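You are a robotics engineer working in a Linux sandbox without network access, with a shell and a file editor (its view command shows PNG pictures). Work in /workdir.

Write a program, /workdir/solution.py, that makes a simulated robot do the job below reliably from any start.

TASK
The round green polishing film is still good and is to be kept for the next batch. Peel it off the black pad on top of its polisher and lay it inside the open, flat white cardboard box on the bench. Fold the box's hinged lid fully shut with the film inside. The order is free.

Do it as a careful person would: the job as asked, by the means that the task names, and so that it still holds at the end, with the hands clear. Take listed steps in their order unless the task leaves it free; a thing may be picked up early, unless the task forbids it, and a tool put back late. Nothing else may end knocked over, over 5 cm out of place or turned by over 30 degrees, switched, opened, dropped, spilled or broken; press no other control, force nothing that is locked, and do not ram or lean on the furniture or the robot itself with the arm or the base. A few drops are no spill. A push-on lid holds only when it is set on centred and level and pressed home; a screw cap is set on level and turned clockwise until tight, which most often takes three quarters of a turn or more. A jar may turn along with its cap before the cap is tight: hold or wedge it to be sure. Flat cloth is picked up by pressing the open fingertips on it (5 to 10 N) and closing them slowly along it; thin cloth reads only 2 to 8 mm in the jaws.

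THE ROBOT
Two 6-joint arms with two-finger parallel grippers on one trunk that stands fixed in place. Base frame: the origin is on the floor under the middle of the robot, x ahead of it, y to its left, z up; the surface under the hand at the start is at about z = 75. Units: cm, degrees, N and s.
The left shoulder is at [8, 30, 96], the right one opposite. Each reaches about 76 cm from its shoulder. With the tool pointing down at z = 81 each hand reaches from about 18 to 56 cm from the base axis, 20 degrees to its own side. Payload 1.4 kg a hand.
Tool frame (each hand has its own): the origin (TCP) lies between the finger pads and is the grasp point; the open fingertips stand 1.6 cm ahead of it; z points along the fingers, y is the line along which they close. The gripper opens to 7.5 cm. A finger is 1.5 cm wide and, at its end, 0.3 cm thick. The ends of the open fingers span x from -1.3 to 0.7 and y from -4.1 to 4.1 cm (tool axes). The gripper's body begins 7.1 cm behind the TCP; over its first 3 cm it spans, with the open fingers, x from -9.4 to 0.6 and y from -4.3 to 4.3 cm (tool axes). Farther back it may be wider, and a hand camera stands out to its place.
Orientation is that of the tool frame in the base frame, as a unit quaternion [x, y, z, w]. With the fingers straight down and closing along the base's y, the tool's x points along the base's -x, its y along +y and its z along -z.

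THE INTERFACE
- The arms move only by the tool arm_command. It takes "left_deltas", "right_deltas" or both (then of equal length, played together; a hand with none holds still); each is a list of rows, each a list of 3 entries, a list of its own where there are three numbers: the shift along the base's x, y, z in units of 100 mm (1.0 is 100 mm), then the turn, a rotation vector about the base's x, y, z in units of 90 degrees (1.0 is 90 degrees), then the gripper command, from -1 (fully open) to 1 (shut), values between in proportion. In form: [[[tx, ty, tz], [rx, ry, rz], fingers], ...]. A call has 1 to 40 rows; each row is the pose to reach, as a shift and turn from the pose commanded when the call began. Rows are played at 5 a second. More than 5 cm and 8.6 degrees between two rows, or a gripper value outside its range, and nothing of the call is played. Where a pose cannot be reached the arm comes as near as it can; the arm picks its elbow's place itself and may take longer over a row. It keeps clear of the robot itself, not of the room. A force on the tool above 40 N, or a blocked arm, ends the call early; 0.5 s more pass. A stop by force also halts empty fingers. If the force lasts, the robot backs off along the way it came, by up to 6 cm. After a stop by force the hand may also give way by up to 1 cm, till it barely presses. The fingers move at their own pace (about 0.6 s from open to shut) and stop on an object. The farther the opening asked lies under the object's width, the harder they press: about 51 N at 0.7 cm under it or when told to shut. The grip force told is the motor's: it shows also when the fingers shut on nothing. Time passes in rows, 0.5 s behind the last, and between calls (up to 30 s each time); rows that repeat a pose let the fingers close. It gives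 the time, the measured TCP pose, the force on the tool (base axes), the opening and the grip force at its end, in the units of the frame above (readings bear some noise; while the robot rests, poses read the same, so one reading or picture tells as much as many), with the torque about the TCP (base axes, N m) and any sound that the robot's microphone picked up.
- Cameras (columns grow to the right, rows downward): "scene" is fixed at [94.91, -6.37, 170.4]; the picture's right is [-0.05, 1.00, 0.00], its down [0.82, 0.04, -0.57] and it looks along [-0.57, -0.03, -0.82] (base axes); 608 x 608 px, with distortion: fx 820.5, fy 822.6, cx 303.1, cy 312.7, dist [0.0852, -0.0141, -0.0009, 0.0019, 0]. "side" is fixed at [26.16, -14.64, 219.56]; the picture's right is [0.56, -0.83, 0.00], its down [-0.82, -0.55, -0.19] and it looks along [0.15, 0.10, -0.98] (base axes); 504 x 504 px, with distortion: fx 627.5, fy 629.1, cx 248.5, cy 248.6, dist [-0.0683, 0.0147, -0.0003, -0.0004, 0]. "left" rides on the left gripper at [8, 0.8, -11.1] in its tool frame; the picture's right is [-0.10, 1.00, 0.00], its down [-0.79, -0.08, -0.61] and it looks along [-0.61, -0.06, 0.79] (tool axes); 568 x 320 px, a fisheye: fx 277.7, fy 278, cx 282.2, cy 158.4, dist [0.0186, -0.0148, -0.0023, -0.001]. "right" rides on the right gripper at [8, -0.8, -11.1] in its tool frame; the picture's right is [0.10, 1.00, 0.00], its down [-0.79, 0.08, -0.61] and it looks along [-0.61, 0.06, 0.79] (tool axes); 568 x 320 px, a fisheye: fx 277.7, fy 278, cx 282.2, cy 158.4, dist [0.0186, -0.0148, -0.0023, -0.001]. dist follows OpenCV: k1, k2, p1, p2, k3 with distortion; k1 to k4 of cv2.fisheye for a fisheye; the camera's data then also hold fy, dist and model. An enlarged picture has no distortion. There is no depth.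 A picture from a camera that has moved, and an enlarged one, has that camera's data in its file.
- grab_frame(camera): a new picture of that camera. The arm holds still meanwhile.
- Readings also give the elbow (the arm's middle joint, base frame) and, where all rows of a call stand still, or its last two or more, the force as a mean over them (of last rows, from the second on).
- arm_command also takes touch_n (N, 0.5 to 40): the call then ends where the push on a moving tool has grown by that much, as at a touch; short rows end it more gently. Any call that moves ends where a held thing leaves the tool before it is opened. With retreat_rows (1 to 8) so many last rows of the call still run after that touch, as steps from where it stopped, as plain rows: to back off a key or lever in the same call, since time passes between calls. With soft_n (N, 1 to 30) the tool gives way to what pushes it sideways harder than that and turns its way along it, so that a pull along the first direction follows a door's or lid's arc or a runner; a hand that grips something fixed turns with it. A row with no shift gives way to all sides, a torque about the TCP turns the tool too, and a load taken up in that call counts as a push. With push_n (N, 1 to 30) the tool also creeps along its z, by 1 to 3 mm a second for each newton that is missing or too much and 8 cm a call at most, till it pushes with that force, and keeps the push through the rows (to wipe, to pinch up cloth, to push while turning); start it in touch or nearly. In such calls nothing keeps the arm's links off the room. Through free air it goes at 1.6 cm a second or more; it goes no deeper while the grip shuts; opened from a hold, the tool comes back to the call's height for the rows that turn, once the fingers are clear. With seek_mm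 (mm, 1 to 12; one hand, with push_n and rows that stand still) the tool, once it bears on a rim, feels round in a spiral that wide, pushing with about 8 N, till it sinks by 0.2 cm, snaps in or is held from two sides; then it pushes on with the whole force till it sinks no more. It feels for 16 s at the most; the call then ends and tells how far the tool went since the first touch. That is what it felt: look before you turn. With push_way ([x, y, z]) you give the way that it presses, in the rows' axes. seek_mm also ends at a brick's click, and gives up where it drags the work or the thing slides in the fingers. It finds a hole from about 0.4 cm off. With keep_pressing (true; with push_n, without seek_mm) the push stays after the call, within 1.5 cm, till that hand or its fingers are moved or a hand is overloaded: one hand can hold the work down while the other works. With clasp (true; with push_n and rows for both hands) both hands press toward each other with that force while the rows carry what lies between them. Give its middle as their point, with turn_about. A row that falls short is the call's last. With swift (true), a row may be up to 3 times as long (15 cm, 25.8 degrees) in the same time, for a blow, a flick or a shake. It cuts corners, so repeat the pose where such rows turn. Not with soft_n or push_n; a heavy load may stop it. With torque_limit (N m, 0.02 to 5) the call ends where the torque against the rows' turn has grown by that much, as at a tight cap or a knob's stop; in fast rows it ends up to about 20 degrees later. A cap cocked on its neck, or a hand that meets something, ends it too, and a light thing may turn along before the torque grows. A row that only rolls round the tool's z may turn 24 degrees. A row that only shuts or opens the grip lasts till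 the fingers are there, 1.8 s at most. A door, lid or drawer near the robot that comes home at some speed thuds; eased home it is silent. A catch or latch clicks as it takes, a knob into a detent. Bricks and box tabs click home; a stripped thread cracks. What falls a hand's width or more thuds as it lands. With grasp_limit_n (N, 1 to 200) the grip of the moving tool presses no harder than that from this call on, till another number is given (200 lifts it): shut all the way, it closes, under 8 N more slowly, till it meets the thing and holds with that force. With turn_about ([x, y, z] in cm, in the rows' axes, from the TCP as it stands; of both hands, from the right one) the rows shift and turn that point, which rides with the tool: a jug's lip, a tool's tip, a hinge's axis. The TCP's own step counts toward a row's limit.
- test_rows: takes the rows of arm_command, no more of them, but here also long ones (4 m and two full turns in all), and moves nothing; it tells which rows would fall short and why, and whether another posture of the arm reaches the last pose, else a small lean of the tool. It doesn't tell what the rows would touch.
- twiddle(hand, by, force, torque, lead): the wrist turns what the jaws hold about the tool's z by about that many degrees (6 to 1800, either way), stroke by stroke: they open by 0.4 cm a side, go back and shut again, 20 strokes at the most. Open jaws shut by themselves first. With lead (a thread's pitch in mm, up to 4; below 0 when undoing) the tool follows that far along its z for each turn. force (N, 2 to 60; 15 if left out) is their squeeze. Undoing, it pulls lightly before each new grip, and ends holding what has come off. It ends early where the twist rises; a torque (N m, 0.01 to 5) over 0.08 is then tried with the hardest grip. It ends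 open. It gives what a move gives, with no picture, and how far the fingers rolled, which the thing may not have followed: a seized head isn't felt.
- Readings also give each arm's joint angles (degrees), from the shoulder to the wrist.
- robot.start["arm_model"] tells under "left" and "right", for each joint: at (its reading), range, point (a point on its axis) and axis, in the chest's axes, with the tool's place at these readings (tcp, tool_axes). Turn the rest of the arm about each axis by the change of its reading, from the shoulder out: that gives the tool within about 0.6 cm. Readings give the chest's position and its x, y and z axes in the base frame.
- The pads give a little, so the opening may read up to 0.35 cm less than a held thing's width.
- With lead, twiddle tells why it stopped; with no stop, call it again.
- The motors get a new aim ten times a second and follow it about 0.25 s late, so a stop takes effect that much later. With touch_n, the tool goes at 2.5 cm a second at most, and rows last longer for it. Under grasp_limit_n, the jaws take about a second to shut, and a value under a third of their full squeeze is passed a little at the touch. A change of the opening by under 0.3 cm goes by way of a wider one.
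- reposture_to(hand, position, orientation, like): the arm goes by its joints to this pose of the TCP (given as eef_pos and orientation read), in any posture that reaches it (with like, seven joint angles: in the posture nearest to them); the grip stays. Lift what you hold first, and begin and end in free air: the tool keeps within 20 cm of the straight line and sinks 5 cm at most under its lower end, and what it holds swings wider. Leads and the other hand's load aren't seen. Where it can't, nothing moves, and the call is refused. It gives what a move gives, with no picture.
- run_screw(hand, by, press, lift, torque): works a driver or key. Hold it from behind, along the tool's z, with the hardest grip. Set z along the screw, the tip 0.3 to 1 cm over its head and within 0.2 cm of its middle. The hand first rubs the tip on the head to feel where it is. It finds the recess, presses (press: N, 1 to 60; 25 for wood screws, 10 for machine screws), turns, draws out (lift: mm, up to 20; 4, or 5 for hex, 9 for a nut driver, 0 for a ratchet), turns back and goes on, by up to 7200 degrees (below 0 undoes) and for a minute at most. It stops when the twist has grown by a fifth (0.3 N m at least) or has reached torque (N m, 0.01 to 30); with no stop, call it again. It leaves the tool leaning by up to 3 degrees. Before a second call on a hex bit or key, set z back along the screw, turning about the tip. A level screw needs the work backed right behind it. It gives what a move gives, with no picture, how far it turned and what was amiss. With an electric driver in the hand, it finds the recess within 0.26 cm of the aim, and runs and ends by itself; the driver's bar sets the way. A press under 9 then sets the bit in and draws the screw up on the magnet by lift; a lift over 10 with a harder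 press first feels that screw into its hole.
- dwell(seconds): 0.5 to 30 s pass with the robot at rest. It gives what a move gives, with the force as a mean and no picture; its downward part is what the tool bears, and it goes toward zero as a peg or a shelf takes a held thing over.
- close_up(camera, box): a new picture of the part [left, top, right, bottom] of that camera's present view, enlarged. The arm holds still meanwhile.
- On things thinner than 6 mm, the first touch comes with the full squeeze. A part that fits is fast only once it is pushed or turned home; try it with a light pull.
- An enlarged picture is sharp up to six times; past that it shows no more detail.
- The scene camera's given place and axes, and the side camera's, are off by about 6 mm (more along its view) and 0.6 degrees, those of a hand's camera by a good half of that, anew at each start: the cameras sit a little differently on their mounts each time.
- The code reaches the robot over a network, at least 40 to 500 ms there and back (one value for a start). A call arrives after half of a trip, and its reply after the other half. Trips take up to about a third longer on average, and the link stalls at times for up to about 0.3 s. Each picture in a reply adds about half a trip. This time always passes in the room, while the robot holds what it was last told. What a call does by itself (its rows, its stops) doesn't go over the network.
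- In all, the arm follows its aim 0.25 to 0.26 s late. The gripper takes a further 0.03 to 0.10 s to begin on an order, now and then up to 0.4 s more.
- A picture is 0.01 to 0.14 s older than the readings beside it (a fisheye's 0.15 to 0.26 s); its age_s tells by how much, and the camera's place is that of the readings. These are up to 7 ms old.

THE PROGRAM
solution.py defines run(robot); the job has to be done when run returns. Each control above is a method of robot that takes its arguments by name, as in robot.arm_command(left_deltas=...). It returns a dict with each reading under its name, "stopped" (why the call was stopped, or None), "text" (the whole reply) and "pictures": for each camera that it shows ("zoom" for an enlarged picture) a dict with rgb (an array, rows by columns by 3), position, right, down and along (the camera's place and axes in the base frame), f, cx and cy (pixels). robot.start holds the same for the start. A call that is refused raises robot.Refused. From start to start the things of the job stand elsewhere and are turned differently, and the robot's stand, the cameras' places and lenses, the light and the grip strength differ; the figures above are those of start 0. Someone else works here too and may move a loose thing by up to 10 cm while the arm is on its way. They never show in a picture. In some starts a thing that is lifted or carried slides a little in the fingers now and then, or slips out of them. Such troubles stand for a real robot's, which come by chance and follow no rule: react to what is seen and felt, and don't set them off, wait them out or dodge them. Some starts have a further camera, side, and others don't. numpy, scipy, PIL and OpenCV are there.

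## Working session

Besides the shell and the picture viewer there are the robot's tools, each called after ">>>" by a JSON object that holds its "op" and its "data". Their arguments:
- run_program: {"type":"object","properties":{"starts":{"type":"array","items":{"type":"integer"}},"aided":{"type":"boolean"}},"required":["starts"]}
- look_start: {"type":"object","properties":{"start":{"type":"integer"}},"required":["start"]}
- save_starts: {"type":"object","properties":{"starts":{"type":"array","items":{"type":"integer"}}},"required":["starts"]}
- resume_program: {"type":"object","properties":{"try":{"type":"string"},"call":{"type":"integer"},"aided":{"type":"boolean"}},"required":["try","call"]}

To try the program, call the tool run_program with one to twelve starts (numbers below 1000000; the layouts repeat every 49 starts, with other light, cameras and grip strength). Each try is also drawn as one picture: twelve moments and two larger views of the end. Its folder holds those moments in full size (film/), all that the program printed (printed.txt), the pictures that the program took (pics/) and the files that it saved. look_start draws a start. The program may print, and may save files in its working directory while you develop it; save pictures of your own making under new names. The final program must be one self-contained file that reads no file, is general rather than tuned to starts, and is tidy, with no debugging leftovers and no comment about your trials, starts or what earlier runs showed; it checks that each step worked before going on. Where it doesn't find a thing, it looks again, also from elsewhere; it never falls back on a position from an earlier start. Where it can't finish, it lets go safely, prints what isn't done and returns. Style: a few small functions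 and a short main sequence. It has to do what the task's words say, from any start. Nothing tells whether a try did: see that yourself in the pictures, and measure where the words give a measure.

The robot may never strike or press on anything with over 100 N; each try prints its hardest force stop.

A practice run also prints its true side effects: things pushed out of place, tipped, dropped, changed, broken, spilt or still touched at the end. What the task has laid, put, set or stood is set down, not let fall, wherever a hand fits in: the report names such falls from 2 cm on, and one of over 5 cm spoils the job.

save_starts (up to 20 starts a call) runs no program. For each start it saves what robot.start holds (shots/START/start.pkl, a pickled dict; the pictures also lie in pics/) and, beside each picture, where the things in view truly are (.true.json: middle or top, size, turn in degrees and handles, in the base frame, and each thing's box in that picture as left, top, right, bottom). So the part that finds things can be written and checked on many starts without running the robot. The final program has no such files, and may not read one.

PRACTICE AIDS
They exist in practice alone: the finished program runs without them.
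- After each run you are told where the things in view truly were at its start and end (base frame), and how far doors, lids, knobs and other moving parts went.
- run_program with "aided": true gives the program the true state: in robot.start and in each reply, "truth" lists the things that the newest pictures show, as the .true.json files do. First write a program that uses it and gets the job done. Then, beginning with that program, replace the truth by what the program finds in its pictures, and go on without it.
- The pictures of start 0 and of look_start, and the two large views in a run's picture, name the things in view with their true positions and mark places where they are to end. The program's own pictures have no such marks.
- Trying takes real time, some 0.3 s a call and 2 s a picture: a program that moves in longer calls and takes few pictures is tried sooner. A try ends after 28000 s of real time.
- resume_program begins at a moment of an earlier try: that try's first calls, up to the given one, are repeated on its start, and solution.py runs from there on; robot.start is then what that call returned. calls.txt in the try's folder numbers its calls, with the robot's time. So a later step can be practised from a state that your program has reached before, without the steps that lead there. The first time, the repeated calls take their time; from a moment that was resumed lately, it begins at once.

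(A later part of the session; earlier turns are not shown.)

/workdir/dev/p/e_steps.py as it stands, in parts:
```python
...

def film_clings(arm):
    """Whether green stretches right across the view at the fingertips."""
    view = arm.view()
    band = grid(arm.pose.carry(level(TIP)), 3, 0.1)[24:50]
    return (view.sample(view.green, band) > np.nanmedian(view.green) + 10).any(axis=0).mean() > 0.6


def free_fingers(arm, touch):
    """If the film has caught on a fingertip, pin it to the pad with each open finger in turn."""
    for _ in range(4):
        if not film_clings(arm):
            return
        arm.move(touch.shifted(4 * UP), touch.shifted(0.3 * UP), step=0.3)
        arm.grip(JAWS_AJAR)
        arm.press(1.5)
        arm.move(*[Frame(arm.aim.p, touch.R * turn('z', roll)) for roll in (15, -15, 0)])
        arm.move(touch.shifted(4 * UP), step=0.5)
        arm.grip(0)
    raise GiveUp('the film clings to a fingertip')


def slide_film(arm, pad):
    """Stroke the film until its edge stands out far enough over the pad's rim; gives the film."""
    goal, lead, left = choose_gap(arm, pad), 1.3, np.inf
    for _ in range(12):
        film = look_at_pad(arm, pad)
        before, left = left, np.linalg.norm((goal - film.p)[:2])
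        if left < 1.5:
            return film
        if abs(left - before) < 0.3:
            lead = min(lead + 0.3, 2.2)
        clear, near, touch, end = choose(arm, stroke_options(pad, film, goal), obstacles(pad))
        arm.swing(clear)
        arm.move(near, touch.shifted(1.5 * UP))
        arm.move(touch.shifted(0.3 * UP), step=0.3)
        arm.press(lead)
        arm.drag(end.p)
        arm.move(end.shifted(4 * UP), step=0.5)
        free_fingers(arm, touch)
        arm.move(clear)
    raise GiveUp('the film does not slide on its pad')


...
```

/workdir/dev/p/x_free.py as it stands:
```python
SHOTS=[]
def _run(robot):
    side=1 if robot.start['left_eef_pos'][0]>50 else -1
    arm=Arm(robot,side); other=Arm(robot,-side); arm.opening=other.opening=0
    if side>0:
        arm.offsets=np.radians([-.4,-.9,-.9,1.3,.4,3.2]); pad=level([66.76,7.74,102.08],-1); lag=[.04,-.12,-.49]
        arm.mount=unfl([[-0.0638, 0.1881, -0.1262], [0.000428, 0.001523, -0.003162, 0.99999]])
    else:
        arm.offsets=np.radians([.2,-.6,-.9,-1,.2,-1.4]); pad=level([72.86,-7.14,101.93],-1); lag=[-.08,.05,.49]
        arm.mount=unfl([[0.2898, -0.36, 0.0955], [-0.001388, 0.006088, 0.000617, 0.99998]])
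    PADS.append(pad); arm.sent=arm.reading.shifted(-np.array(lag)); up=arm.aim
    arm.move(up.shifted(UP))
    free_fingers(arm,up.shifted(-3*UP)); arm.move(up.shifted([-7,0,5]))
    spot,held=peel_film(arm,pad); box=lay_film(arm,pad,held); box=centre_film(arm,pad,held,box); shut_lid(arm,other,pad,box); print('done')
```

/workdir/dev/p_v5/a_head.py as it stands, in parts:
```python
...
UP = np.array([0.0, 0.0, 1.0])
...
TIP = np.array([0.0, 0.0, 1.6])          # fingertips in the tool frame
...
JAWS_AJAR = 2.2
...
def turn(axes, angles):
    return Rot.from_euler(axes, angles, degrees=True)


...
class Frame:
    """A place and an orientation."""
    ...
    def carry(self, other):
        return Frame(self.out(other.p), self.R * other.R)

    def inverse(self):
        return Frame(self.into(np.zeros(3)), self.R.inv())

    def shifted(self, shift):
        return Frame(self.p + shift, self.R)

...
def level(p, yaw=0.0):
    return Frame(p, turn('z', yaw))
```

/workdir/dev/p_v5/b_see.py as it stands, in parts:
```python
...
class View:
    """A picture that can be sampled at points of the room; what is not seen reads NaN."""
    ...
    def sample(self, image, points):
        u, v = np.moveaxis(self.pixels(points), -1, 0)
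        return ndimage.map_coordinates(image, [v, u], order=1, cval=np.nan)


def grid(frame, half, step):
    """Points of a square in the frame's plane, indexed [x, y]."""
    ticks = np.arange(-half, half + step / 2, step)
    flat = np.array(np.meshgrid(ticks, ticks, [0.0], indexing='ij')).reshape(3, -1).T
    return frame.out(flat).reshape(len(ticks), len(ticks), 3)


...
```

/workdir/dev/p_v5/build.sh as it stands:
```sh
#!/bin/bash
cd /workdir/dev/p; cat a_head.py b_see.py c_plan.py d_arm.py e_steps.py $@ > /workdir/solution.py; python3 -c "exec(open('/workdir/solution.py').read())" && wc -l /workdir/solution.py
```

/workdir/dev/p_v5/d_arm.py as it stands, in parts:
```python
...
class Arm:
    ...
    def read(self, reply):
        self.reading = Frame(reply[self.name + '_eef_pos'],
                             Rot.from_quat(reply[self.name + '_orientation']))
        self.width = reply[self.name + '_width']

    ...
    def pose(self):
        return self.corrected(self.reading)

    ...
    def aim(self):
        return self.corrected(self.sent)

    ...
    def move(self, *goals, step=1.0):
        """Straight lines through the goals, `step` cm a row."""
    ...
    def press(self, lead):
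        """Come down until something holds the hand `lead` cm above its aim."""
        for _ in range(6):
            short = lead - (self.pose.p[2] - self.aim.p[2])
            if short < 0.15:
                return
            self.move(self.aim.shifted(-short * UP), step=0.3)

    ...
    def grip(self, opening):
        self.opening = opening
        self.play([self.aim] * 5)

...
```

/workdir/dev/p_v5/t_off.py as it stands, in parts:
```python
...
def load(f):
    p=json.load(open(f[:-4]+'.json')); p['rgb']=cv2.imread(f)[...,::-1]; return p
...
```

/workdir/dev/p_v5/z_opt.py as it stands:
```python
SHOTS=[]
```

View /workdir/runs/057_start2013/pics/061_right.png

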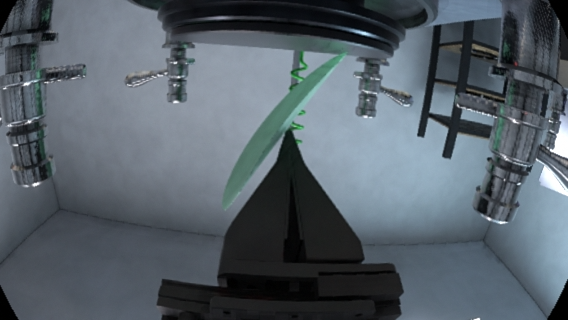

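```bash
cd /workdir/dev/p; cat b_see.py c_plan.py
```

```text
# ---------------------------------------------------------------- seeing

class View:
    """A picture that can be sampled at points of the room; what is not seen reads NaN."""

    def __init__(self, picture, hand_error=None):
        self.picture, self.eye = picture, np.array(picture['position'], float)
        self.axes = np.array([picture['right'], picture['down'], picture['along']])
        self.focal = np.array([picture['f'], picture.get('fy', picture['f'])])
        self.centre = np.array([picture['cx'], picture['cy']])
        rgb = picture['rgb'].astype(np.float32)
        if hand_error:
            self.eye, self.axes = hand_error.out(self.eye), hand_error.R.apply(self.axes)
            rows, columns = np.indices(rgb.shape[:2])
            shut_fingers = (rows - self.centre[1] + 0.13 * self.focal[1]
                            > 1.34 * np.abs(columns - self.centre[0]))
            rgb[shut_fingers] = np.nan
        self.grey, self.blue = rgb.mean(axis=2), rgb[..., 2]
        self.green = rgb[..., 1] - (rgb[..., 0] + rgb[..., 2]) / 2
        self.filmy = self.green + 0.2 * self.grey        # glare turns the green film white

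    def pixels(self, points):
        pic = self.picture
        seen = (points - self.eye) @ self.axes.T
        off = np.hypot(seen[..., 0], seen[..., 1]) + 1e-9
        angle, k = np.minimum(np.arctan2(off, seen[..., 2]), 1.3), pic.get('dist', [0, 0])
        if pic.get('model') == 'fisheye':
            radius = angle * np.polyval([k[3], k[2], k[1], k[0], 1], angle**2)
        else:
            radius = np.tan(angle) * np.polyval([k[1], k[0], 1], np.minimum(np.tan(angle)**2, 1))
        return seen[..., :2] * (radius / off)[..., None] * self.focal + self.centre

    def sample(self, image, points):
        u, v = np.moveaxis(self.pixels(points), -1, 0)
        return ndimage.map_coordinates(image, [v, u], order=1, cval=np.nan)


def grid(frame, half, step):
    """Points of a square in the frame's plane, indexed [x, y]."""
    ticks = np.arange(-half, half + step / 2, step)
    flat = np.array(np.meshgrid(ticks, ticks, [0.0], indexing='ij')).reshape(3, -1).T
    return frame.out(flat).reshape(len(ticks), len(ticks), 3)


def find_disc(view, middle, span, heights):
    """Where a level green disc of the film's size stands out most, and by how much."""
    radii = np.linalg.norm(grid(level([0, 0, 0]), 8, 0.5), axis=2)
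    disc, ring = (radii < FILM_R) * 1.0, ((radii > FILM_R) & (radii < 8)) * 1.0
    found = []
    for z in heights:
        points = grid(level([middle[0], middle[1], z]), span + 8, 0.5)
        filmy = view.sample(view.filmy, points)
        inside, around = (
            cv2.filter2D(np.nan_to_num(filmy), -1, area)
            / np.maximum(cv2.filter2D(np.isfinite(filmy) * 1.0, -1, area), 0.6 * area.sum())
            for area in (disc, ring))
        score, points = (inside - np.maximum(around, 0))[16:-16, 16:-16], points[16:-16, 16:-16]
        best = np.unravel_index(score.argmax(), score.shape)
        found.append((score[best], points[best]))
    return max(found, key=lambda item: item[0])


def find_tray(view, expected):
    """The middle of the black tray under the pad, from its near rim on the lighter plate."""
    spots = grid(level(expected), 7, 0.2)
    normals = np.array([way(bearing(view.eye - expected) + aside) for aside in range(-85, 86, 5)])
    light = np.log(np.where(view.green < 35, view.grey, np.nan) + 10)
    rings = [view.sample(light, spots[:, :, None] + (TRAY_R + off) * normals)
             for off in (-2.2, -0.3, 0.3, 0.8, 1.3)]
    step = np.nan_to_num(np.min(rings[2:], axis=0) - np.fmax(*rings[:2]))
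    score = np.tanh(step / 0.6).mean(axis=2) + 0.08 * (np.linalg.norm(spots - expected, axis=2) < 1)
    return spots[np.unravel_index(score.argmax(), score.shape)]


def find_squares(view, middle, span, half, yaws, slack):
    """Level squares near `middle` whose sides lie on straight edges, the clearest first."""
    step, found = 0.2, []
    side, rim = int(round(half / step)), int(round(half / step)) + 5
    for yaw in yaws:
        points = grid(level(middle, yaw), span + rim * step, step)
        top, score = np.log(view.sample(view.grey, points) + 30), 0
        for axis in (0, 1):
            slope = np.tanh(np.nan_to_num(np.gradient(top, axis=axis)) / 0.03)
            lines = np.abs(ndimage.uniform_filter1d(slope, int(1.8 * side), axis=1 - axis))
            lines = np.sqrt(ndimage.maximum_filter1d(lines, int(2 * slack / step) + 1, axis=axis))
            lines = ndimage.uniform_filter1d(lines, 5, axis=axis)
            score = score + np.roll(lines, side, axis) + np.roll(lines, -side, axis)
        score, points = score[rim:-rim, rim:-rim], points[rim:-rim, rim:-rim]
        best = np.unravel_index(score.argmax(), score.shape)
        found.append((score[best], level(points[best], yaw)))
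    return [frame for _, frame in sorted(found, key=lambda item: -item[0])]


def edge_table(image, pixels, along, ridge):
    """How clearly the image steps down, or shows a thin bright line, across each outline point."""
    across = along[:, ::-1] * [-1, 1] / np.linalg.norm(along, axis=1)[:, None]
    patch = (pixels[:, None, None] + np.arange(-40, 40.1, 0.25)[:, None, None] * across[:, None, None]
             + np.linspace(-1, 1, 5)[:, None] * along[:, None, None])
    profile = ndimage.map_coordinates(image, [patch[..., 1], patch[..., 0]], order=1, cval=np.nan)
    profile = ndimage.gaussian_filter1d(profile.mean(axis=2), 2, axis=1)
    if ridge:
        outer, inner = (np.maximum(profile - np.roll(profile, shift, axis=1), 0) for shift in (-12, 12))
        strength = np.nan_to_num(np.sqrt(inner * (outer + 0.1 * inner)))
    else:
        strength = np.nan_to_num(np.maximum(np.roll(profile, 4, 1) - np.roll(profile, -4, 1), 0))
    strength[:, :12] = strength[:, -12:] = 0
    return across, strength / (strength + 15)


def fit_outline(view, image, frame, points, tangents, doubt, ridge):
    """Shift and turn a frame, by about `doubt` cm, until its outline lies on the image's edges.

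    Also gives how clearly each point of the outline was seen, from 0 to 1.
    """
    random, x = np.random.default_rng(0), np.zeros(6)
    spread, index = np.array([1, 1, 1, 2.5, 2.5, 2.5]) * doubt, np.arange(len(points))

    def placed(x):
        return Frame(frame.p + x[:3], Rot.from_rotvec(x[3:], degrees=True) * frame.R)

    for widest in (1.0, 0.2):
        pixels = view.pixels(placed(x).out(points))
        along = view.pixels(placed(x).out(points + tangents)) - pixels
        across, table = edge_table(image, pixels, along, ridge)
        slopes = np.array([((view.pixels(placed(x + 0.01 * unit).out(points)) - pixels) * across).sum(1)
                           for unit in np.eye(6)]) * 100 * table.any(axis=1)
        crowd = np.zeros((1, 6))
        for blur in np.geomspace(widest * 20, 0.2, 12):
            stiffness = slopes @ slopes.T / (len(points) * blur**2) + np.diag(1 / spread**2)
            trials = random.multivariate_normal(np.zeros(6), np.linalg.inv(stiffness) / 3, 4000)
            crowd = np.vstack([crowd, crowd[random.integers(len(crowd), size=4000)] + trials])
            cells = np.clip(np.rint(4 * crowd @ slopes).astype(int) + 160, 0, 320)
            clear = ndimage.maximum_filter1d(table, 1 + 2 * int(blur), axis=1)[index, cells]
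            order = np.argsort(0.004 * (((x + crowd) / spread)**2).sum(1) - clear.mean(1))
            crowd = crowd[order[:100]]
        x = x + crowd[0]
    return placed(x), clear[order[0]]


def find_film(view, near, span, rises, doubt, clarity=0.3):
    """The film, if its outline is seen within `span` of `near` and about one of `rises` above it."""
    score, disc = find_disc(view, near.p, span, near.p[2] + np.array(rises))
    normals = np.array([way(azimuth) for azimuth in range(0, 360, 6)])
    film, clear = fit_outline(view, view.filmy, Frame(disc, near.R), FILM_R * normals,
                              np.cross(UP, normals) * 0.3, doubt, False)
    return film if score > 15 and clear.mean() > clarity else None


def square(half, high):
    """Points and tangents round a level square."""
    normals = np.repeat([way(azimuth) for azimuth in range(0, 360, 90)], 12, axis=0)
    tangents = np.cross(UP, normals)
    return half * normals + high * UP + np.tile(np.linspace(-6, 6, 12), 4)[:, None] * tangents, tangents / 2


def fit_box(view, frame):
    return fit_outline(view, view.grey, frame, *square(RIM_HALF, RIM_HIGH), 1.5, True)


def fit_shut_lid(view, frame):
    return fit_outline(view, view.blue, frame, *square(LID_HALF, 0), 1.5, False)


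def fit_fingers(views, hand):
    """Where the shut fingers appear in the tool frame; they alone are dark in all the views."""
    corners = np.vstack([FINGER, FINGER[::-1] * [1, -1, 1]])
    points = np.linspace(corners[:-1], corners[1:], 19)[1::2].reshape(-1, 3)
    tangents = np.tile(np.diff(corners, axis=0), (9, 1))
    tangents *= 0.1 / np.linalg.norm(tangents, axis=1)[:, None]
    eye, brightest = hand.into(views[-1].eye), np.max([view.grey for view in views], axis=0)
    frame, clear = fit_outline(views[-1], -brightest, Frame(views[-1].eye, hand.R), points - eye,
                               tangents, 0.3, False)
    return hand.inverse().carry(Frame(frame.out(-eye), frame.R)), clear


def lid_vote(view, box):
    """1 if plain light card stands up at this box's hinge, -1 if not, 0 if that is hidden."""
    lid = lid_frame(box, LID_OPEN)
    grey = view.sample(cv2.GaussianBlur(view.grey, (0, 0), 1.5),
                       grid(Frame(lid.out([5, 0, 0]), lid.R), 4, 0.25))
    rough = np.abs(grey - ndimage.convolve(grey, np.ones((7, 7)) / 49, mode='nearest'))
    card = (rough < 0.9) & (grey > 0.6 * np.nanpercentile(view.grey, 90))
    return np.mean((2.0 * card - 1) * np.isfinite(rough))


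# ---------------------------------------------------------------- planning

def joints(side, pose):
    """Swing, shoulder, elbow, wrist, sway and roll (radians) that put the tool at a pose."""
    wrist = pose.out(-WRIST) - [6, 30 * side, 96]
    swing = np.arctan2(wrist[1], wrist[0])
    pitch, sway, roll = (Rot.from_euler('z', -swing) * pose.R).as_euler('YXZ')
    pitch %= 2 * np.pi
    out = np.hypot(*wrist[:2]) - 2 - WRIST_LINK * np.sin(pitch)
    high = wrist[2] - WRIST_LINK * np.cos(pitch)
    elbow = np.arccos(np.clip((out**2 + high**2 - UPPER_ARM**2 - FOREARM**2)
                              / (2 * UPPER_ARM * FOREARM), -1, 1))
    shoulder = np.arctan2(high, out) + np.angle(UPPER_ARM + FOREARM * np.exp(1j * elbow))
    return np.array([swing, shoulder, elbow, pitch + shoulder - elbow, sway, roll])


def links(side, q):
    """Where the elbow, the forearm's end and the wrist's centre are."""
    ends = np.cumsum([2 + UPPER_ARM * np.exp(1j * q[1]), FOREARM * np.exp(1j * (q[1] - q[2])),
                      WRIST_LINK * 1j * np.exp(-1j * (q[3] - q[1] + q[2]))])
    return [6, 30 * side, 96] + np.outer(ends.real, way(np.degrees(q[0]))) + np.outer(ends.imag, UP)


def tool_pose(side, q):
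    R = Rot.from_euler('z', q[0]) * Rot.from_euler('YXZ', [q[3] - q[1] + q[2], q[4], q[5]])
    return Frame(links(side, q)[2] + R.apply(WRIST), R)


def spare_reach(q):
    """How far the joints are from their limits and the elbow from straight, as a length."""
    elbow, wrist, sway, roll = np.degrees(q[2:])
    angle = min(160 - elbow, 88 - abs(wrist - 103.8), 88 - abs(sway), 118 - abs(roll))
    return min(angle / 4, (elbow - 20) / 6)


def hand_points(opening):
    """Points on the hand's outline in the tool frame, without the fingertips."""
    parts = [((-9.4, 0.6), (-4.3, 4.3), (-9.5, -7.1)), ((-7.3, -1.5), (-2.9, 2.9), (-22, -10)),
             ((7.2, 10.2), (-2.1, 2.1), (-13.4, -10.4)), ((-1.5, 7.2), (-1, 1), (-12.7, -11.5))]
    for z, back, thick in ((-2, 3.3, 1.6), (-4, 4.6, 2.3), (-5.5, 8.3, 2.6)):
        parts.append(((-back, 0.6), (-opening / 2 - thick, opening / 2 + thick), (z, z)))
    return np.array([point for part in parts for point in product(
        *(np.linspace(a, b, int(np.ceil((b - a) / 2.5)) + 1) for a, b in part))])


def obstacles(pad):
    """Blocks (frame, middle, half sizes) round the polisher, what stands by it and the robot's plate."""
    blocks = [((0, 0, -12), (12, 12, 12)), ((0, 0, -16), (14.8, 12, 8.5)),
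              ((0, 0, -18.5), (17.6, 12, 5)), ((0, 0, -15.5), (17.5, 40, 8)),
              ((-20.1, -31.3, -18.5), (6.5, 8, 5)), ((0, 48.9, -3.2), (13, 13, 12)),
              ((0, 0, -24), (80, 80, 1))]
    for x, y in product((-1, 1), repeat=2):
        corner = np.array([x, y, 0])
        blocks += [(corner * POST_OFF + 4.4 * UP, (1.4, 1.4, 4.4)),
                   (corner * (POST_OFF - 1.2) + 4.2 * UP, (1, 1, 0.5)),
                   (corner * (POST_OFF + 2) + 6.2 * UP, (2.6, 2.6, 1.2))]
    return [(level([0, 0, 82]), 0, (15, 45, 3.5))] + [(pad, PLATE + at, half) for at, half in blocks]


def lid_frame(box, angle):
    """Origin on the hinge, x along the lid, z out of its inner face."""
    return Frame(box.out(HINGE), box.R * turn('y', 180 + angle))


def lid_blocks(box):
    """Blocks round the open lid and its tab."""
    lid = lid_frame(box, LID_OPEN)
    return [(lid, (7.1, 0, 0), (7.1, 7, 0.1)), (lid, (14.6, 0, 0), (0.6, 1.5, 0.1))]


def clearance(points, blocks):
    least = np.inf
    for frame, middle, half in blocks:
        over = np.abs(frame.into(points) - middle) - half
        gaps = np.linalg.norm(np.maximum(over, 0), axis=1) + np.minimum(over.max(axis=1), 0)
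        least = min(least, gaps.min())
    return least


def cramp(room):
    return 6 / np.clip(room, 0.1, MOST_ROOM)


def cheapest(arm, options, blocks, opening=0.0):
    """Cost and poses of the (penalty, poses) option that best keeps off joint limits and blocks."""
    hand, least, best = hand_points(opening), 25.0, None
    for penalty, poses in sorted(options, key=lambda option: option[0]):
        if penalty + cramp(MOST_ROOM) >= least:
            break
        postures = [joints(arm.side, pose) for pose in poses]
        room = min(spare_reach(q - arm.offsets) for q in postures)
        if penalty + cramp(room) < least:
            forearms = [np.linspace(*links(arm.side, q)[:2], 8) - 3.5 * UP for q in postures]
            room = min(room, clearance(np.vstack([pose.out(hand) for pose in poses] + forearms), blocks))
            if penalty + cramp(room) < least:
                least, best = penalty + cramp(room), poses
    return least, best


def choose(arm, options, blocks, opening=0.0):
    _, poses = cheapest(arm, options, blocks, opening)
    if poses is None:
        raise GiveUp('there is no room for the hand')
    return poses
```

```bash
cd /workdir/dev/p; ls /workdir/runs/055_*/hand_*.pkl | wc -l; cat > t_snag2.py <<'E'
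import glob,pickle,sys,json
from PIL import Image
for f in 'a_head b_see c_plan d_arm e_steps'.split(): exec(open('/workdir/dev/p/%s.py'%f).read())
def unfl(x): return Frame(x[0],Rot.from_quat(x[1]))
def score(view):
    out=[]
    for t in (8,12,16):
        m=ndimage.binary_opening(view.green>np.nanmedian(view.green)+t,np.ones((5,5)))
        lab,n=ndimage.label(m)
        u,v=int(view.centre[0]),int(view.centre[1]-0.13*view.focal[1])
        m2=m[v-50:v+50,u-80:u+80]
        out.append(round(float(m2.mean()),3))
    return out
ims=[]
for f in sorted(glob.glob('/workdir/runs/055_*/hand_*.pkl'),key=lambda f:f.split('hand_')[1][:5]):
    pic,rd,mt=pickle.load(open(f,'rb')); rd,mt=unfl(rd),unfl(mt)
    view=View(pic,rd.carry(mt).carry(rd.inverse()))
    print(f.split('start')[1],score(view),np.nanmedian(view.green)); ims.append(pic['rgb'])
pic=dict(pic); pic['rgb']=np.array(Image.open('/workdir/runs/057_start2013/pics/061_right.png').convert('RGB'))
print('057',score(View(pic,level([0,0,0]))))
ims.append(pic['rgb'])
while len(ims)%5: ims.append(ims[0]*0)
M=np.vstack([np.hstack([cv2.resize(i,(284,160)) for i in ims[k:k+5]]) for k in range(0,len(ims),5)])
Image.fromarray(M).save('/workdir/dev/snag_m.png'); print(M.shape)
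E
python3 t_snag2.py
```

```text
24
2021/hand_free3_33.pkl [0.054, 0.043, 0.037] 2.0
2050/hand_free3_34.pkl [0.068, 0.057, 0.047] 1.5
2013/hand_free3_35.pkl [0.053, 0.045, 0.034] -0.5
2044/hand_free3_34.pkl [0.042, 0.035, 0.027] 0.0
2010/hand_free3_250.pkl [0.05, 0.04, 0.033] 0.5
2010/hand_free3_61.pkl [0.075, 0.06, 0.047] 0.5
2010/hand_free3_35.pkl [0.073, 0.065, 0.051] 0.5
2038/hand_free3_36.pkl [0.06, 0.047, 0.038] 1.5
2021/hand_free5_35.pkl [0.055, 0.047, 0.036] 2.0
2050/hand_free5_36.pkl [0.063, 0.056, 0.042] 1.5
2013/hand_free5_37.pkl [0.053, 0.042, 0.033] 0.0
2044/hand_free5_36.pkl [0.051, 0.044, 0.034] 0.5
2010/hand_free5_37.pkl [0.072, 0.063, 0.052] 0.5
2038/hand_free5_38.pkl [0.063, 0.052, 0.042] 1.5
2013/hand_snag3_47.pkl [0.18, 0.164, 0.148] -0.5
2010/hand_snag3_48.pkl [0.504, 0.493, 0.483] 0.5
2010/hand_snag3_236.pkl [0.408, 0.402, 0.396] 0.5
2010/hand_snag3_635.pkl [0.479, 0.456, 0.401] 0.5
2038/hand_snag3_219.pkl [0.524, 0.514, 0.506] 1.5
2013/hand_snag5_49.pkl [0.158, 0.129, 0.115] 0.0
2010/hand_snag5_238.pkl [0.51, 0.5, 0.49] 0.5
2010/hand_snag5_50.pkl [0.47, 0.44, 0.363] 0.5
2010/hand_snag5_637.pkl [0.662, 0.652, 0.643] 0.5
2038/hand_snag5_221.pkl [0.478, 0.237, 0.01] 1.5
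057 [0.168, 0.159, 0.152]
(800, 1420, 3)
```

View /workdir/dev/snag_m.png

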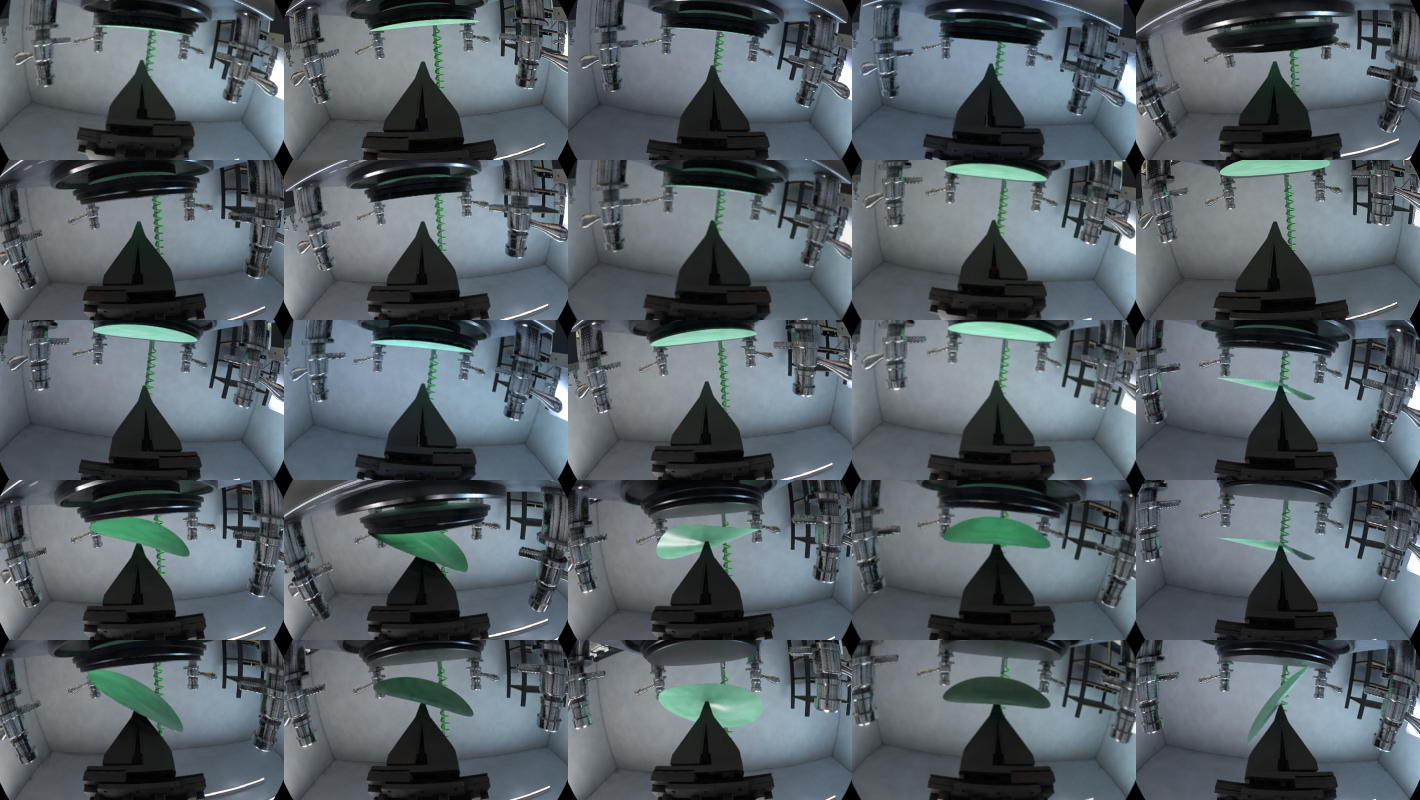

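```bash
cd /workdir/dev/p; cat > t_snag3.py <<'E'
import glob,pickle,sys,json
from PIL import Image
for f in 'a_head b_see c_plan d_arm e_steps'.split(): exec(open('/workdir/dev/p/%s.py'%f).read())
def unfl(x): return Frame(x[0],Rot.from_quat(x[1]))
def score(view,rd):
    out=[]
    for half,a,b,t,op in ((3,10,50,10,1),(3,10,50,10,3),(4,0,60,10,1),(4,0,60,10,3),(4,0,60,10,4),(3,0,61,10,3),(3,0,61,10,1)):
        band = grid(rd.carry(level(TIP)), half, 0.1)[a:b]
        g=view.sample(view.green,band)>np.nanmedian(view.green)+t
        out.append(round(float(ndimage.binary_opening(g,np.ones((op,op))).mean()),3))
    return out
for f in sorted(glob.glob('/workdir/runs/055_*/hand_*.pkl'),key=lambda f:f.split('hand_')[1][:5]):
    pic,rd,mt=pickle.load(open(f,'rb')); rd,mt=unfl(rd),unfl(mt)
    view=View(pic,rd.carry(mt).carry(rd.inverse()))
    print(f.split('start')[1],score(view,rd))
    if '2013/hand_snag3' in f: keep=pic,rd,mt
pic,rd,mt=keep
pic=dict(pic); pic['rgb']=np.array(Image.open('/workdir/runs/057_start2013/pics/061_right.png').convert('RGB'))
print('057',score(View(pic,rd.carry(mt).carry(rd.inverse())),rd))
E
python3 t_snag3.py
```

```text
2021/hand_free3_33.pkl [0.073, 0.064, 0.037, 0.032, 0.024, 0.063, 0.069]
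2050/hand_free3_34.pkl [0.099, 0.084, 0.053, 0.044, 0.025, 0.077, 0.088]
2013/hand_free3_35.pkl [0.054, 0.049, 0.027, 0.025, 0.014, 0.049, 0.054]
2044/hand_free3_34.pkl [0.053, 0.047, 0.027, 0.023, 0.012, 0.051, 0.055]
2010/hand_free3_250.pkl [0.112, 0.096, 0.067, 0.06, 0.04, 0.073, 0.084]
2010/hand_free3_61.pkl [0.116, 0.102, 0.071, 0.064, 0.038, 0.098, 0.107]
2010/hand_free3_35.pkl [0.118, 0.111, 0.064, 0.059, 0.041, 0.097, 0.103]
2038/hand_free3_36.pkl [0.061, 0.055, 0.031, 0.028, 0.023, 0.055, 0.061]
2021/hand_free5_35.pkl [0.073, 0.065, 0.037, 0.033, 0.027, 0.063, 0.067]
2050/hand_free5_36.pkl [0.098, 0.089, 0.051, 0.045, 0.031, 0.074, 0.084]
2013/hand_free5_37.pkl [0.047, 0.041, 0.023, 0.02, 0.011, 0.047, 0.05]
2044/hand_free5_36.pkl [0.052, 0.048, 0.026, 0.024, 0.017, 0.052, 0.054]
2010/hand_free5_37.pkl [0.11, 0.099, 0.064, 0.057, 0.045, 0.092, 0.101]
2038/hand_free5_38.pkl [0.071, 0.066, 0.036, 0.033, 0.025, 0.064, 0.068]
2013/hand_snag3_47.pkl [0.245, 0.241, 0.158, 0.155, 0.148, 0.177, 0.182]
2010/hand_snag3_48.pkl [0.487, 0.482, 0.332, 0.328, 0.322, 0.492, 0.496]
2010/hand_snag3_236.pkl [0.65, 0.649, 0.468, 0.467, 0.466, 0.455, 0.456]
2010/hand_snag3_635.pkl [0.631, 0.629, 0.424, 0.42, 0.413, 0.509, 0.511]
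2038/hand_snag3_219.pkl [0.411, 0.407, 0.274, 0.272, 0.271, 0.447, 0.45]
2013/hand_snag5_49.pkl [0.197, 0.18, 0.117, 0.109, 0.1, 0.136, 0.148]
2010/hand_snag5_238.pkl [0.57, 0.564, 0.379, 0.373, 0.368, 0.532, 0.534]
2010/hand_snag5_50.pkl [0.452, 0.449, 0.294, 0.29, 0.276, 0.463, 0.466]
2010/hand_snag5_637.pkl [0.79, 0.789, 0.592, 0.591, 0.591, 0.654, 0.655]
2038/hand_snag5_221.pkl [0.377, 0.373, 0.24, 0.235, 0.234, 0.383, 0.397]
057 [0.206, 0.2, 0.132, 0.129, 0.128, 0.19, 0.194]
```

```bash
cd /workdir/dev/p; python3 - <<'E'
s=open('e_steps.py').read()
old=s[s.index('def film_clings(arm):'):s.index('def slide_film(arm, pad):')]
new='''def film_clings(arm):
    """Whether a broad patch of green shows round the raised fingertips."""
    view = arm.view()
    green = view.sample(view.green, grid(arm.pose.carry(level(TIP)), 4, 0.1)[:60])
    return ndimage.binary_opening(green > np.nanmedian(view.green) + 10, np.ones((4, 4))).mean() > 0.075


def free_fingers(arm, touch):
    """If the film has caught on a fingertip, pin it to the pad with each open finger in turn."""
    for _ in range(4):
        if not film_clings(arm):
            return
        arm.move(touch.shifted(4 * UP), touch.shifted(0.3 * UP), step=0.3)
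        arm.grip(JAWS_AJAR)
        arm.press(1.5)
        arm.move(*[Frame(arm.aim.p, touch.R * turn('z', roll)) for roll in (15, -15, 0)])
        arm.move(touch.shifted(4 * UP), step=0.5)
        arm.grip(0)


'''
open('e_steps.py','w').write(s.replace(old,new))
E
./build.sh z_dbg.py z_opt.py x_free.py
```

```text
1039 /workdir/solution.py
```

>>> {"op": "resume_program", "data": {"try": "055_start2013", "call": 45, "aided": true}}

```text
start 2013: the program ran to its end; ended at 140 s after 28 calls; force stops 0; side effects: film green is still touched; picture: runs/058_start2013/film.png
truly, at the start (base frame, cm): polishing film middle [71.8, -6.9, 101.9]; lapping film box middle [41.7, -2.8, 75.7], turned 14.0 degrees; film box lid middle [39.0, 7.9, 82.3], turned to 125.0 degrees (shut 0.0, open 125.0); waste water tub middle [51.0, -38.5, 80.0], turned -90.0 degrees; mains switch middle [53.4, 33.4, 78.5], turned to 12.0 degrees (shut -12.0, open 12.0); short-tailed cable coil middle [37.4, 42.3, 76.1], turned -90.0 degrees; mains switch middle [53.9, -15.2, 78.5], turned to 12.0 degrees (shut -12.0, open 12.0); mode key middle [55.4, 47.4, 87.0], slid to -0.0 (shut 0.0, open 0.1); start key middle [55.9, -12.5, 87.0], slid to -0.0 (shut 0.0, open 0.1); masking tape roll middle [59.4, 22.3, 76.0], turned -60.0 degrees; bottle cap middle [56.3, 11.7, 90.2], turned -70.0 degrees; water bottle middle [56.3, 11.7, 82.8], turned -70.0 degrees; front right clamp lever middle [59.7, 32.4, 104.3], turned to 112.0 degrees (shut 0.0, open 115.0); clear key middle [55.9, -10.3, 87.0], slid to -0.0 (shut 0.0, open 0.1); cable tail middle [52.1, 50.4, 77.2]; jog key middle [56.0, -8.0, 87.0], slid to -0.0 (shut 0.0, open 0.1)
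truly, at the end (base frame, cm): polishing film middle [52.9, -13.5, 110.3]; lapping film box middle [41.7, -2.8, 75.7], turned 14.0 degrees; film box lid middle [39.0, 7.9, 82.3], turned to 125.0 degrees (shut 0.0, open 125.0); front right clamp lever middle [61.9, -17.9, 104.3], turned to 0.0 degrees (shut 0.0, open 115.0); front left clamp lever middle [61.4, 3.6, 104.3], turned to 0.0 degrees (shut 0.0, open 115.0); rubber polishing pad middle [71.8, -6.8, 101.6], turned -91.0 degrees; platen middle [71.8, -6.9, 100.8], turned to 0.0 degrees (shut 0.0, open 360.0); start key middle [55.9, -12.5, 87.0], slid to -0.0 (shut 0.0, open 0.1); clear key middle [55.9, -10.3, 87.0], slid to -0.0 (shut 0.0, open 0.1); jog key middle [56.0, -8.0, 87.0], slid to -0.0 (shut 0.0, open 0.1); down key middle [56.0, -5.8, 87.0], slid to -0.0 (shut 0.0, open 0.1); up key middle [56.0, -3.5, 87.0], slid to -0.0 (shut 0.0, open 0.1); mode key middle [56.1, -1.3, 87.0], slid to -0.0 (shut 0.0, open 0.1); back right clamp lever middle [80.1, -18.1, 104.3], turned to 0.0 degrees (shut 0.0, open 115.0); second fibre polisher middle [68.6, -7.2, 91.2], turned -91.0 degrees; short-tailed cable coil middle [37.4, 42.3, 76.1], turned -90.0 degrees
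truly, parts that move: film box lid turns from 0 (shut) to 125 (open) degrees: 125 at the start, 125 to 125 on the way, 125 at the end; mains switch turns from -12 (shut) to 12 (open) degrees: 12 at the start, 12 to 12 on the way, 12 at the end; mains switch turns from -12 (shut) to 12 (open) degrees: 12 at the start, 12 to 12 on the way, 12 at the end; mode key slides from 0 (shut) to 1 (open) mm: -0 at the start, -0 to -0 on the way, -0 at the end; start key slides from 0 (shut) to 1 (open) mm: -0 at the start, -0 to -0 on the way, -0 at the end; front right clamp lever turns from 0 (shut) to 115 (open) degrees: 112 at the start, 0 to 112 on the way, 0 at the end; clear key slides from 0 (shut) to 1 (open) mm: -0 at the start, -0 to -0 on the way, -0 at the end; jog key slides from 0 (shut) to 1 (open) mm: -0 at the start, -0 to -0 on the way, -0 at the end
<run_path>.GiveUp: the film is not seen on its pad
```

```bash
cd /workdir/runs/058_start2013; cut -c1-220 log.txt | head -50; ls pics
```

```text
TRUE film [71.4, -6.0, 106.5] top 111.7 box [41.7, -2.8, 75.7] yaw 14.0 tilt 0 hinge 104 lid 125.0
#1 _run:1037 r t 86.0 cmd [ 68.08  -6.33 107.13] lag [-0.02  0.04  0.35] dR [-0.   0.  -0.2] w 0.01 F [-6.9 -3.  -2.7] cl 2.8 el 31
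   #2 film_clings -> True 
#3 free_fingers:672 r t 90.0 cmd [ 68.08  -6.33 103.43] lag [ 0.22  0.11 -0.11] dR [-0.2  0.3 -0.3] w 0.01 F [7.2 4.1 2.7] cl 2.7 el 31
#4 free_fingers:673 r t 92.9 cmd [ 68.08  -6.33 103.43] lag [ 0.21  0.23 -0.09] dR [-0.2  0.2 -0.3] w 2.21 F [-0.2 -0.5  0.8] cl 2.7 el 43
#5 free_fingers:674+ r t 94.8 cmd [ 68.08  -6.33 101.84] lag [0.42 0.13 1.24] dR [ 0.6 -1.8 -0.3] w 2.21 F [0.8 1.3 1.6] cl 2.5 el 43
#6 free_fingers:674+ r t 95.8 cmd [ 68.08  -6.33 101.58] lag [0.42 0.14 1.5 ] dR [ 0.6 -1.8 -0.3] w 2.21 F [2.1 2.  2. ] cl 2.5 el 47
#7 free_fingers:675 r t 99.0 cmd [ 68.08  -6.33 101.58] lag [0.46 0.08 1.47] dR [ 0.1 -2.1 -0.4] w 2.21 F [6.5 5.2 4. ] cl 1.7 el 44
#8 free_fingers:676 r t 102.2 cmd [ 68.08  -6.33 107.13] lag [-0.16 -0.16  0.38] dR [-0.6 -0.1  0.2] w 2.21 F [-3.  -1.7 -1.5] cl 2.5 el 31
#9 free_fingers:677 r t 104.2 cmd [ 68.08  -6.33 107.13] lag [-0.15 -0.14  0.36] dR [-0.3 -0.2 -0. ] w 0.0 F [-5.6 -2.6  0.6] cl 3.0 el 31
   #10 film_clings -> True 
#11 free_fingers:672 r t 108.1 cmd [ 68.08  -6.33 103.43] lag [ 0.1   0.01 -0.03] dR [-0.6  0.3  0. ] w 0.0 F [3.7 2.7 1.4] cl 2.7 el 31
#12 free_fingers:673 r t 110.5 cmd [ 68.08  -6.33 103.43] lag [ 0.08  0.05 -0.03] dR [-0.6  0.3  0. ] w 2.19 F [1.5 0.3 0.2] cl 2.7 el 43
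#13 free_fingers:674+ r t 112.5 cmd [ 68.08  -6.33 101.9 ] lag [0.37 0.07 1.2 ] dR [ 0.3 -1.4 -0.2] w 2.19 F [7.5 4.4 4.2] cl 2.5 el 43
#14 free_fingers:674+ r t 113.7 cmd [ 68.08  -6.33 101.6 ] lag [0.4  0.13 1.49] dR [ 0.5 -2.  -0.2] w 2.19 F [6.7 3.3 3.6] cl 2.5 el 46
#15 free_fingers:675 r t 116.9 cmd [ 68.08  -6.33 101.6 ] lag [0.44 0.01 1.47] dR [ 0.3 -2.1 -0.7] w 2.19 F [0.9 0.2 2.6] cl 1.7 el 44
#16 free_fingers:676 r t 120.2 cmd [ 68.08  -6.33 107.13] lag [-0.14 -0.23  0.46] dR [-0.3 -0.2 -0.4] w 2.19 F [-14.1  -6.3  -4.6] cl 2.5 el 31
#17 free_fingers:677 r t 122.2 cmd [ 68.08  -6.33 107.13] lag [-0.18 -0.09  0.47] dR [-0.3 -0.2 -0.2] w 0.0 F [-3.6 -2.1  0.6] cl 3.0 el 31
   #18 film_clings -> False 
#19 _run:1038 r t 125.1 cmd [ 61.08  -6.33 111.13] lag [ 0.36  0.09 -0.41] dR [-0.5  0.5  0.2] w 0.0 F [6.6 3.7 0.9] cl 3.4 el 34
#20 look_at_pad:579 r t 131.4 cmd [ 56.77 -12.64 113.93] lag [ 0.26  0.28 -0.38] dR [-0.4 -0.1 -0.5] w 0.0 F [3.4 3.4 2.3] cl 7.6 el 52
   #22 find_disc -> 13.99 [76.86 -6.64 95.93] 
   fit_film -> <[77.71 -6.   94.95] yaw 2.1 tilt [  9.8 -11.4]> clear 0.20 [0.04 0.04 0.37 0.37]
   #22 find_film -> None 
   #22 sight_film -> None TRUE film [58.9, -11.4, 110.3] top 115.5 box [41.7, -2.8, 75.7] yaw 14.0 tilt 0 hinge 104 lid 125.0
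#23 look_at_pad:579 r t 134.7 cmd [ 54.88 -13.29 119.93] lag [ 0.24  0.16 -1.25] dR [-0.8  1.2 -0.1] w 0.0 F [ 1.5 -1.3 -3.4] cl 9.7 el 51
   #25 find_disc -> 16.64 [75.36 -5.64 97.93] 
   fit_film -> <[ 71.77  -6.41 100.39] yaw 1.0 tilt [ 3.8 -6.8]> clear 0.19 [0.01 0.26 0.17 0.32]
   #25 find_film -> None 
   #25 sight_film -> None TRUE film [56.8, -11.9, 115.5] top 121.1 box [41.7, -2.8, 75.7] yaw 14.0 tilt 0 hinge 104 lid 125.0
#26 look_at_pad:579 r t 139.2 cmd [ 51.1  -14.58 113.93] lag [ 0.16  0.03 -0.47] dR [-0.9  0.7  0.1] w 0.0 F [5.2 1.2 3.3] cl 12.0 el 53
   #28 find_disc -> 10.66 [66.86 -4.64 98.93] 
   fit_film -> <[66.43 -5.38 99.  ] yaw -1.6 tilt [ 3.4 -6.7]> clear 0.12 [0.05 0.07 0.15 0.23]
   #28 find_film -> None 
   #28 sight_film -> None TRUE film [53.0, -13.5, 110.3] top 115.8 box [41.7, -2.8, 75.7] yaw 14.0 tilt 0 hinge 104 lid 125.0
Traceback (most recent call last):
  File "solution.py", line 1022, in run
    try: _run(robot)
         ~~~~^^^^^^^
  File "solution.py", line 1039, in _run
    spot,held=peel_film(arm,pad); box=lay_film(arm,pad,held); box=centre_film(arm,pad,held,box); shut_lid(arm,other,pad,box); print('done')
              ~~~~~~~~~^^^^^^^^^
  File "solution.py", line 996, in f
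    r=fn(*a,**k); log('   #%d %s ->'%(NCALL[0],name),show(r),tru() if truth else '')
  File "solution.py", line 717, in peel_film
    film = slide_film(arm, pad)
  File "solution.py", line 996, in f
    r=fn(*a,**k); log('   #%d %s ->'%(NCALL[0],name),show(r),tru() if truth else '')
  File "solution.py", line 684, in slide_film
    film = look_at_pad(arm, pad)
061_right.json
061_right.png
072_right.json
072_right.png
082_right.json
082_right.png
086_right.json
086_right.png
087_zoom.json
087_zoom.png
090_right.json
090_right.png
091_zoom.json
091_zoom.png
094_right.json
094_right.png
095_zoom.json
095_zoom.png
```

```bash
cd /workdir/runs/058_start2013/pics; python3 -c "
from PIL import Image; import numpy as np
a=[np.array(Image.open(f+'_right.png').convert('RGB')) for f in ('061','072','082','086')]
Image.fromarray(np.vstack([np.hstack(a[:2]),np.hstack(a[2:])])).save('/workdir/dev/m.png')"
```

```text
(no output)
```

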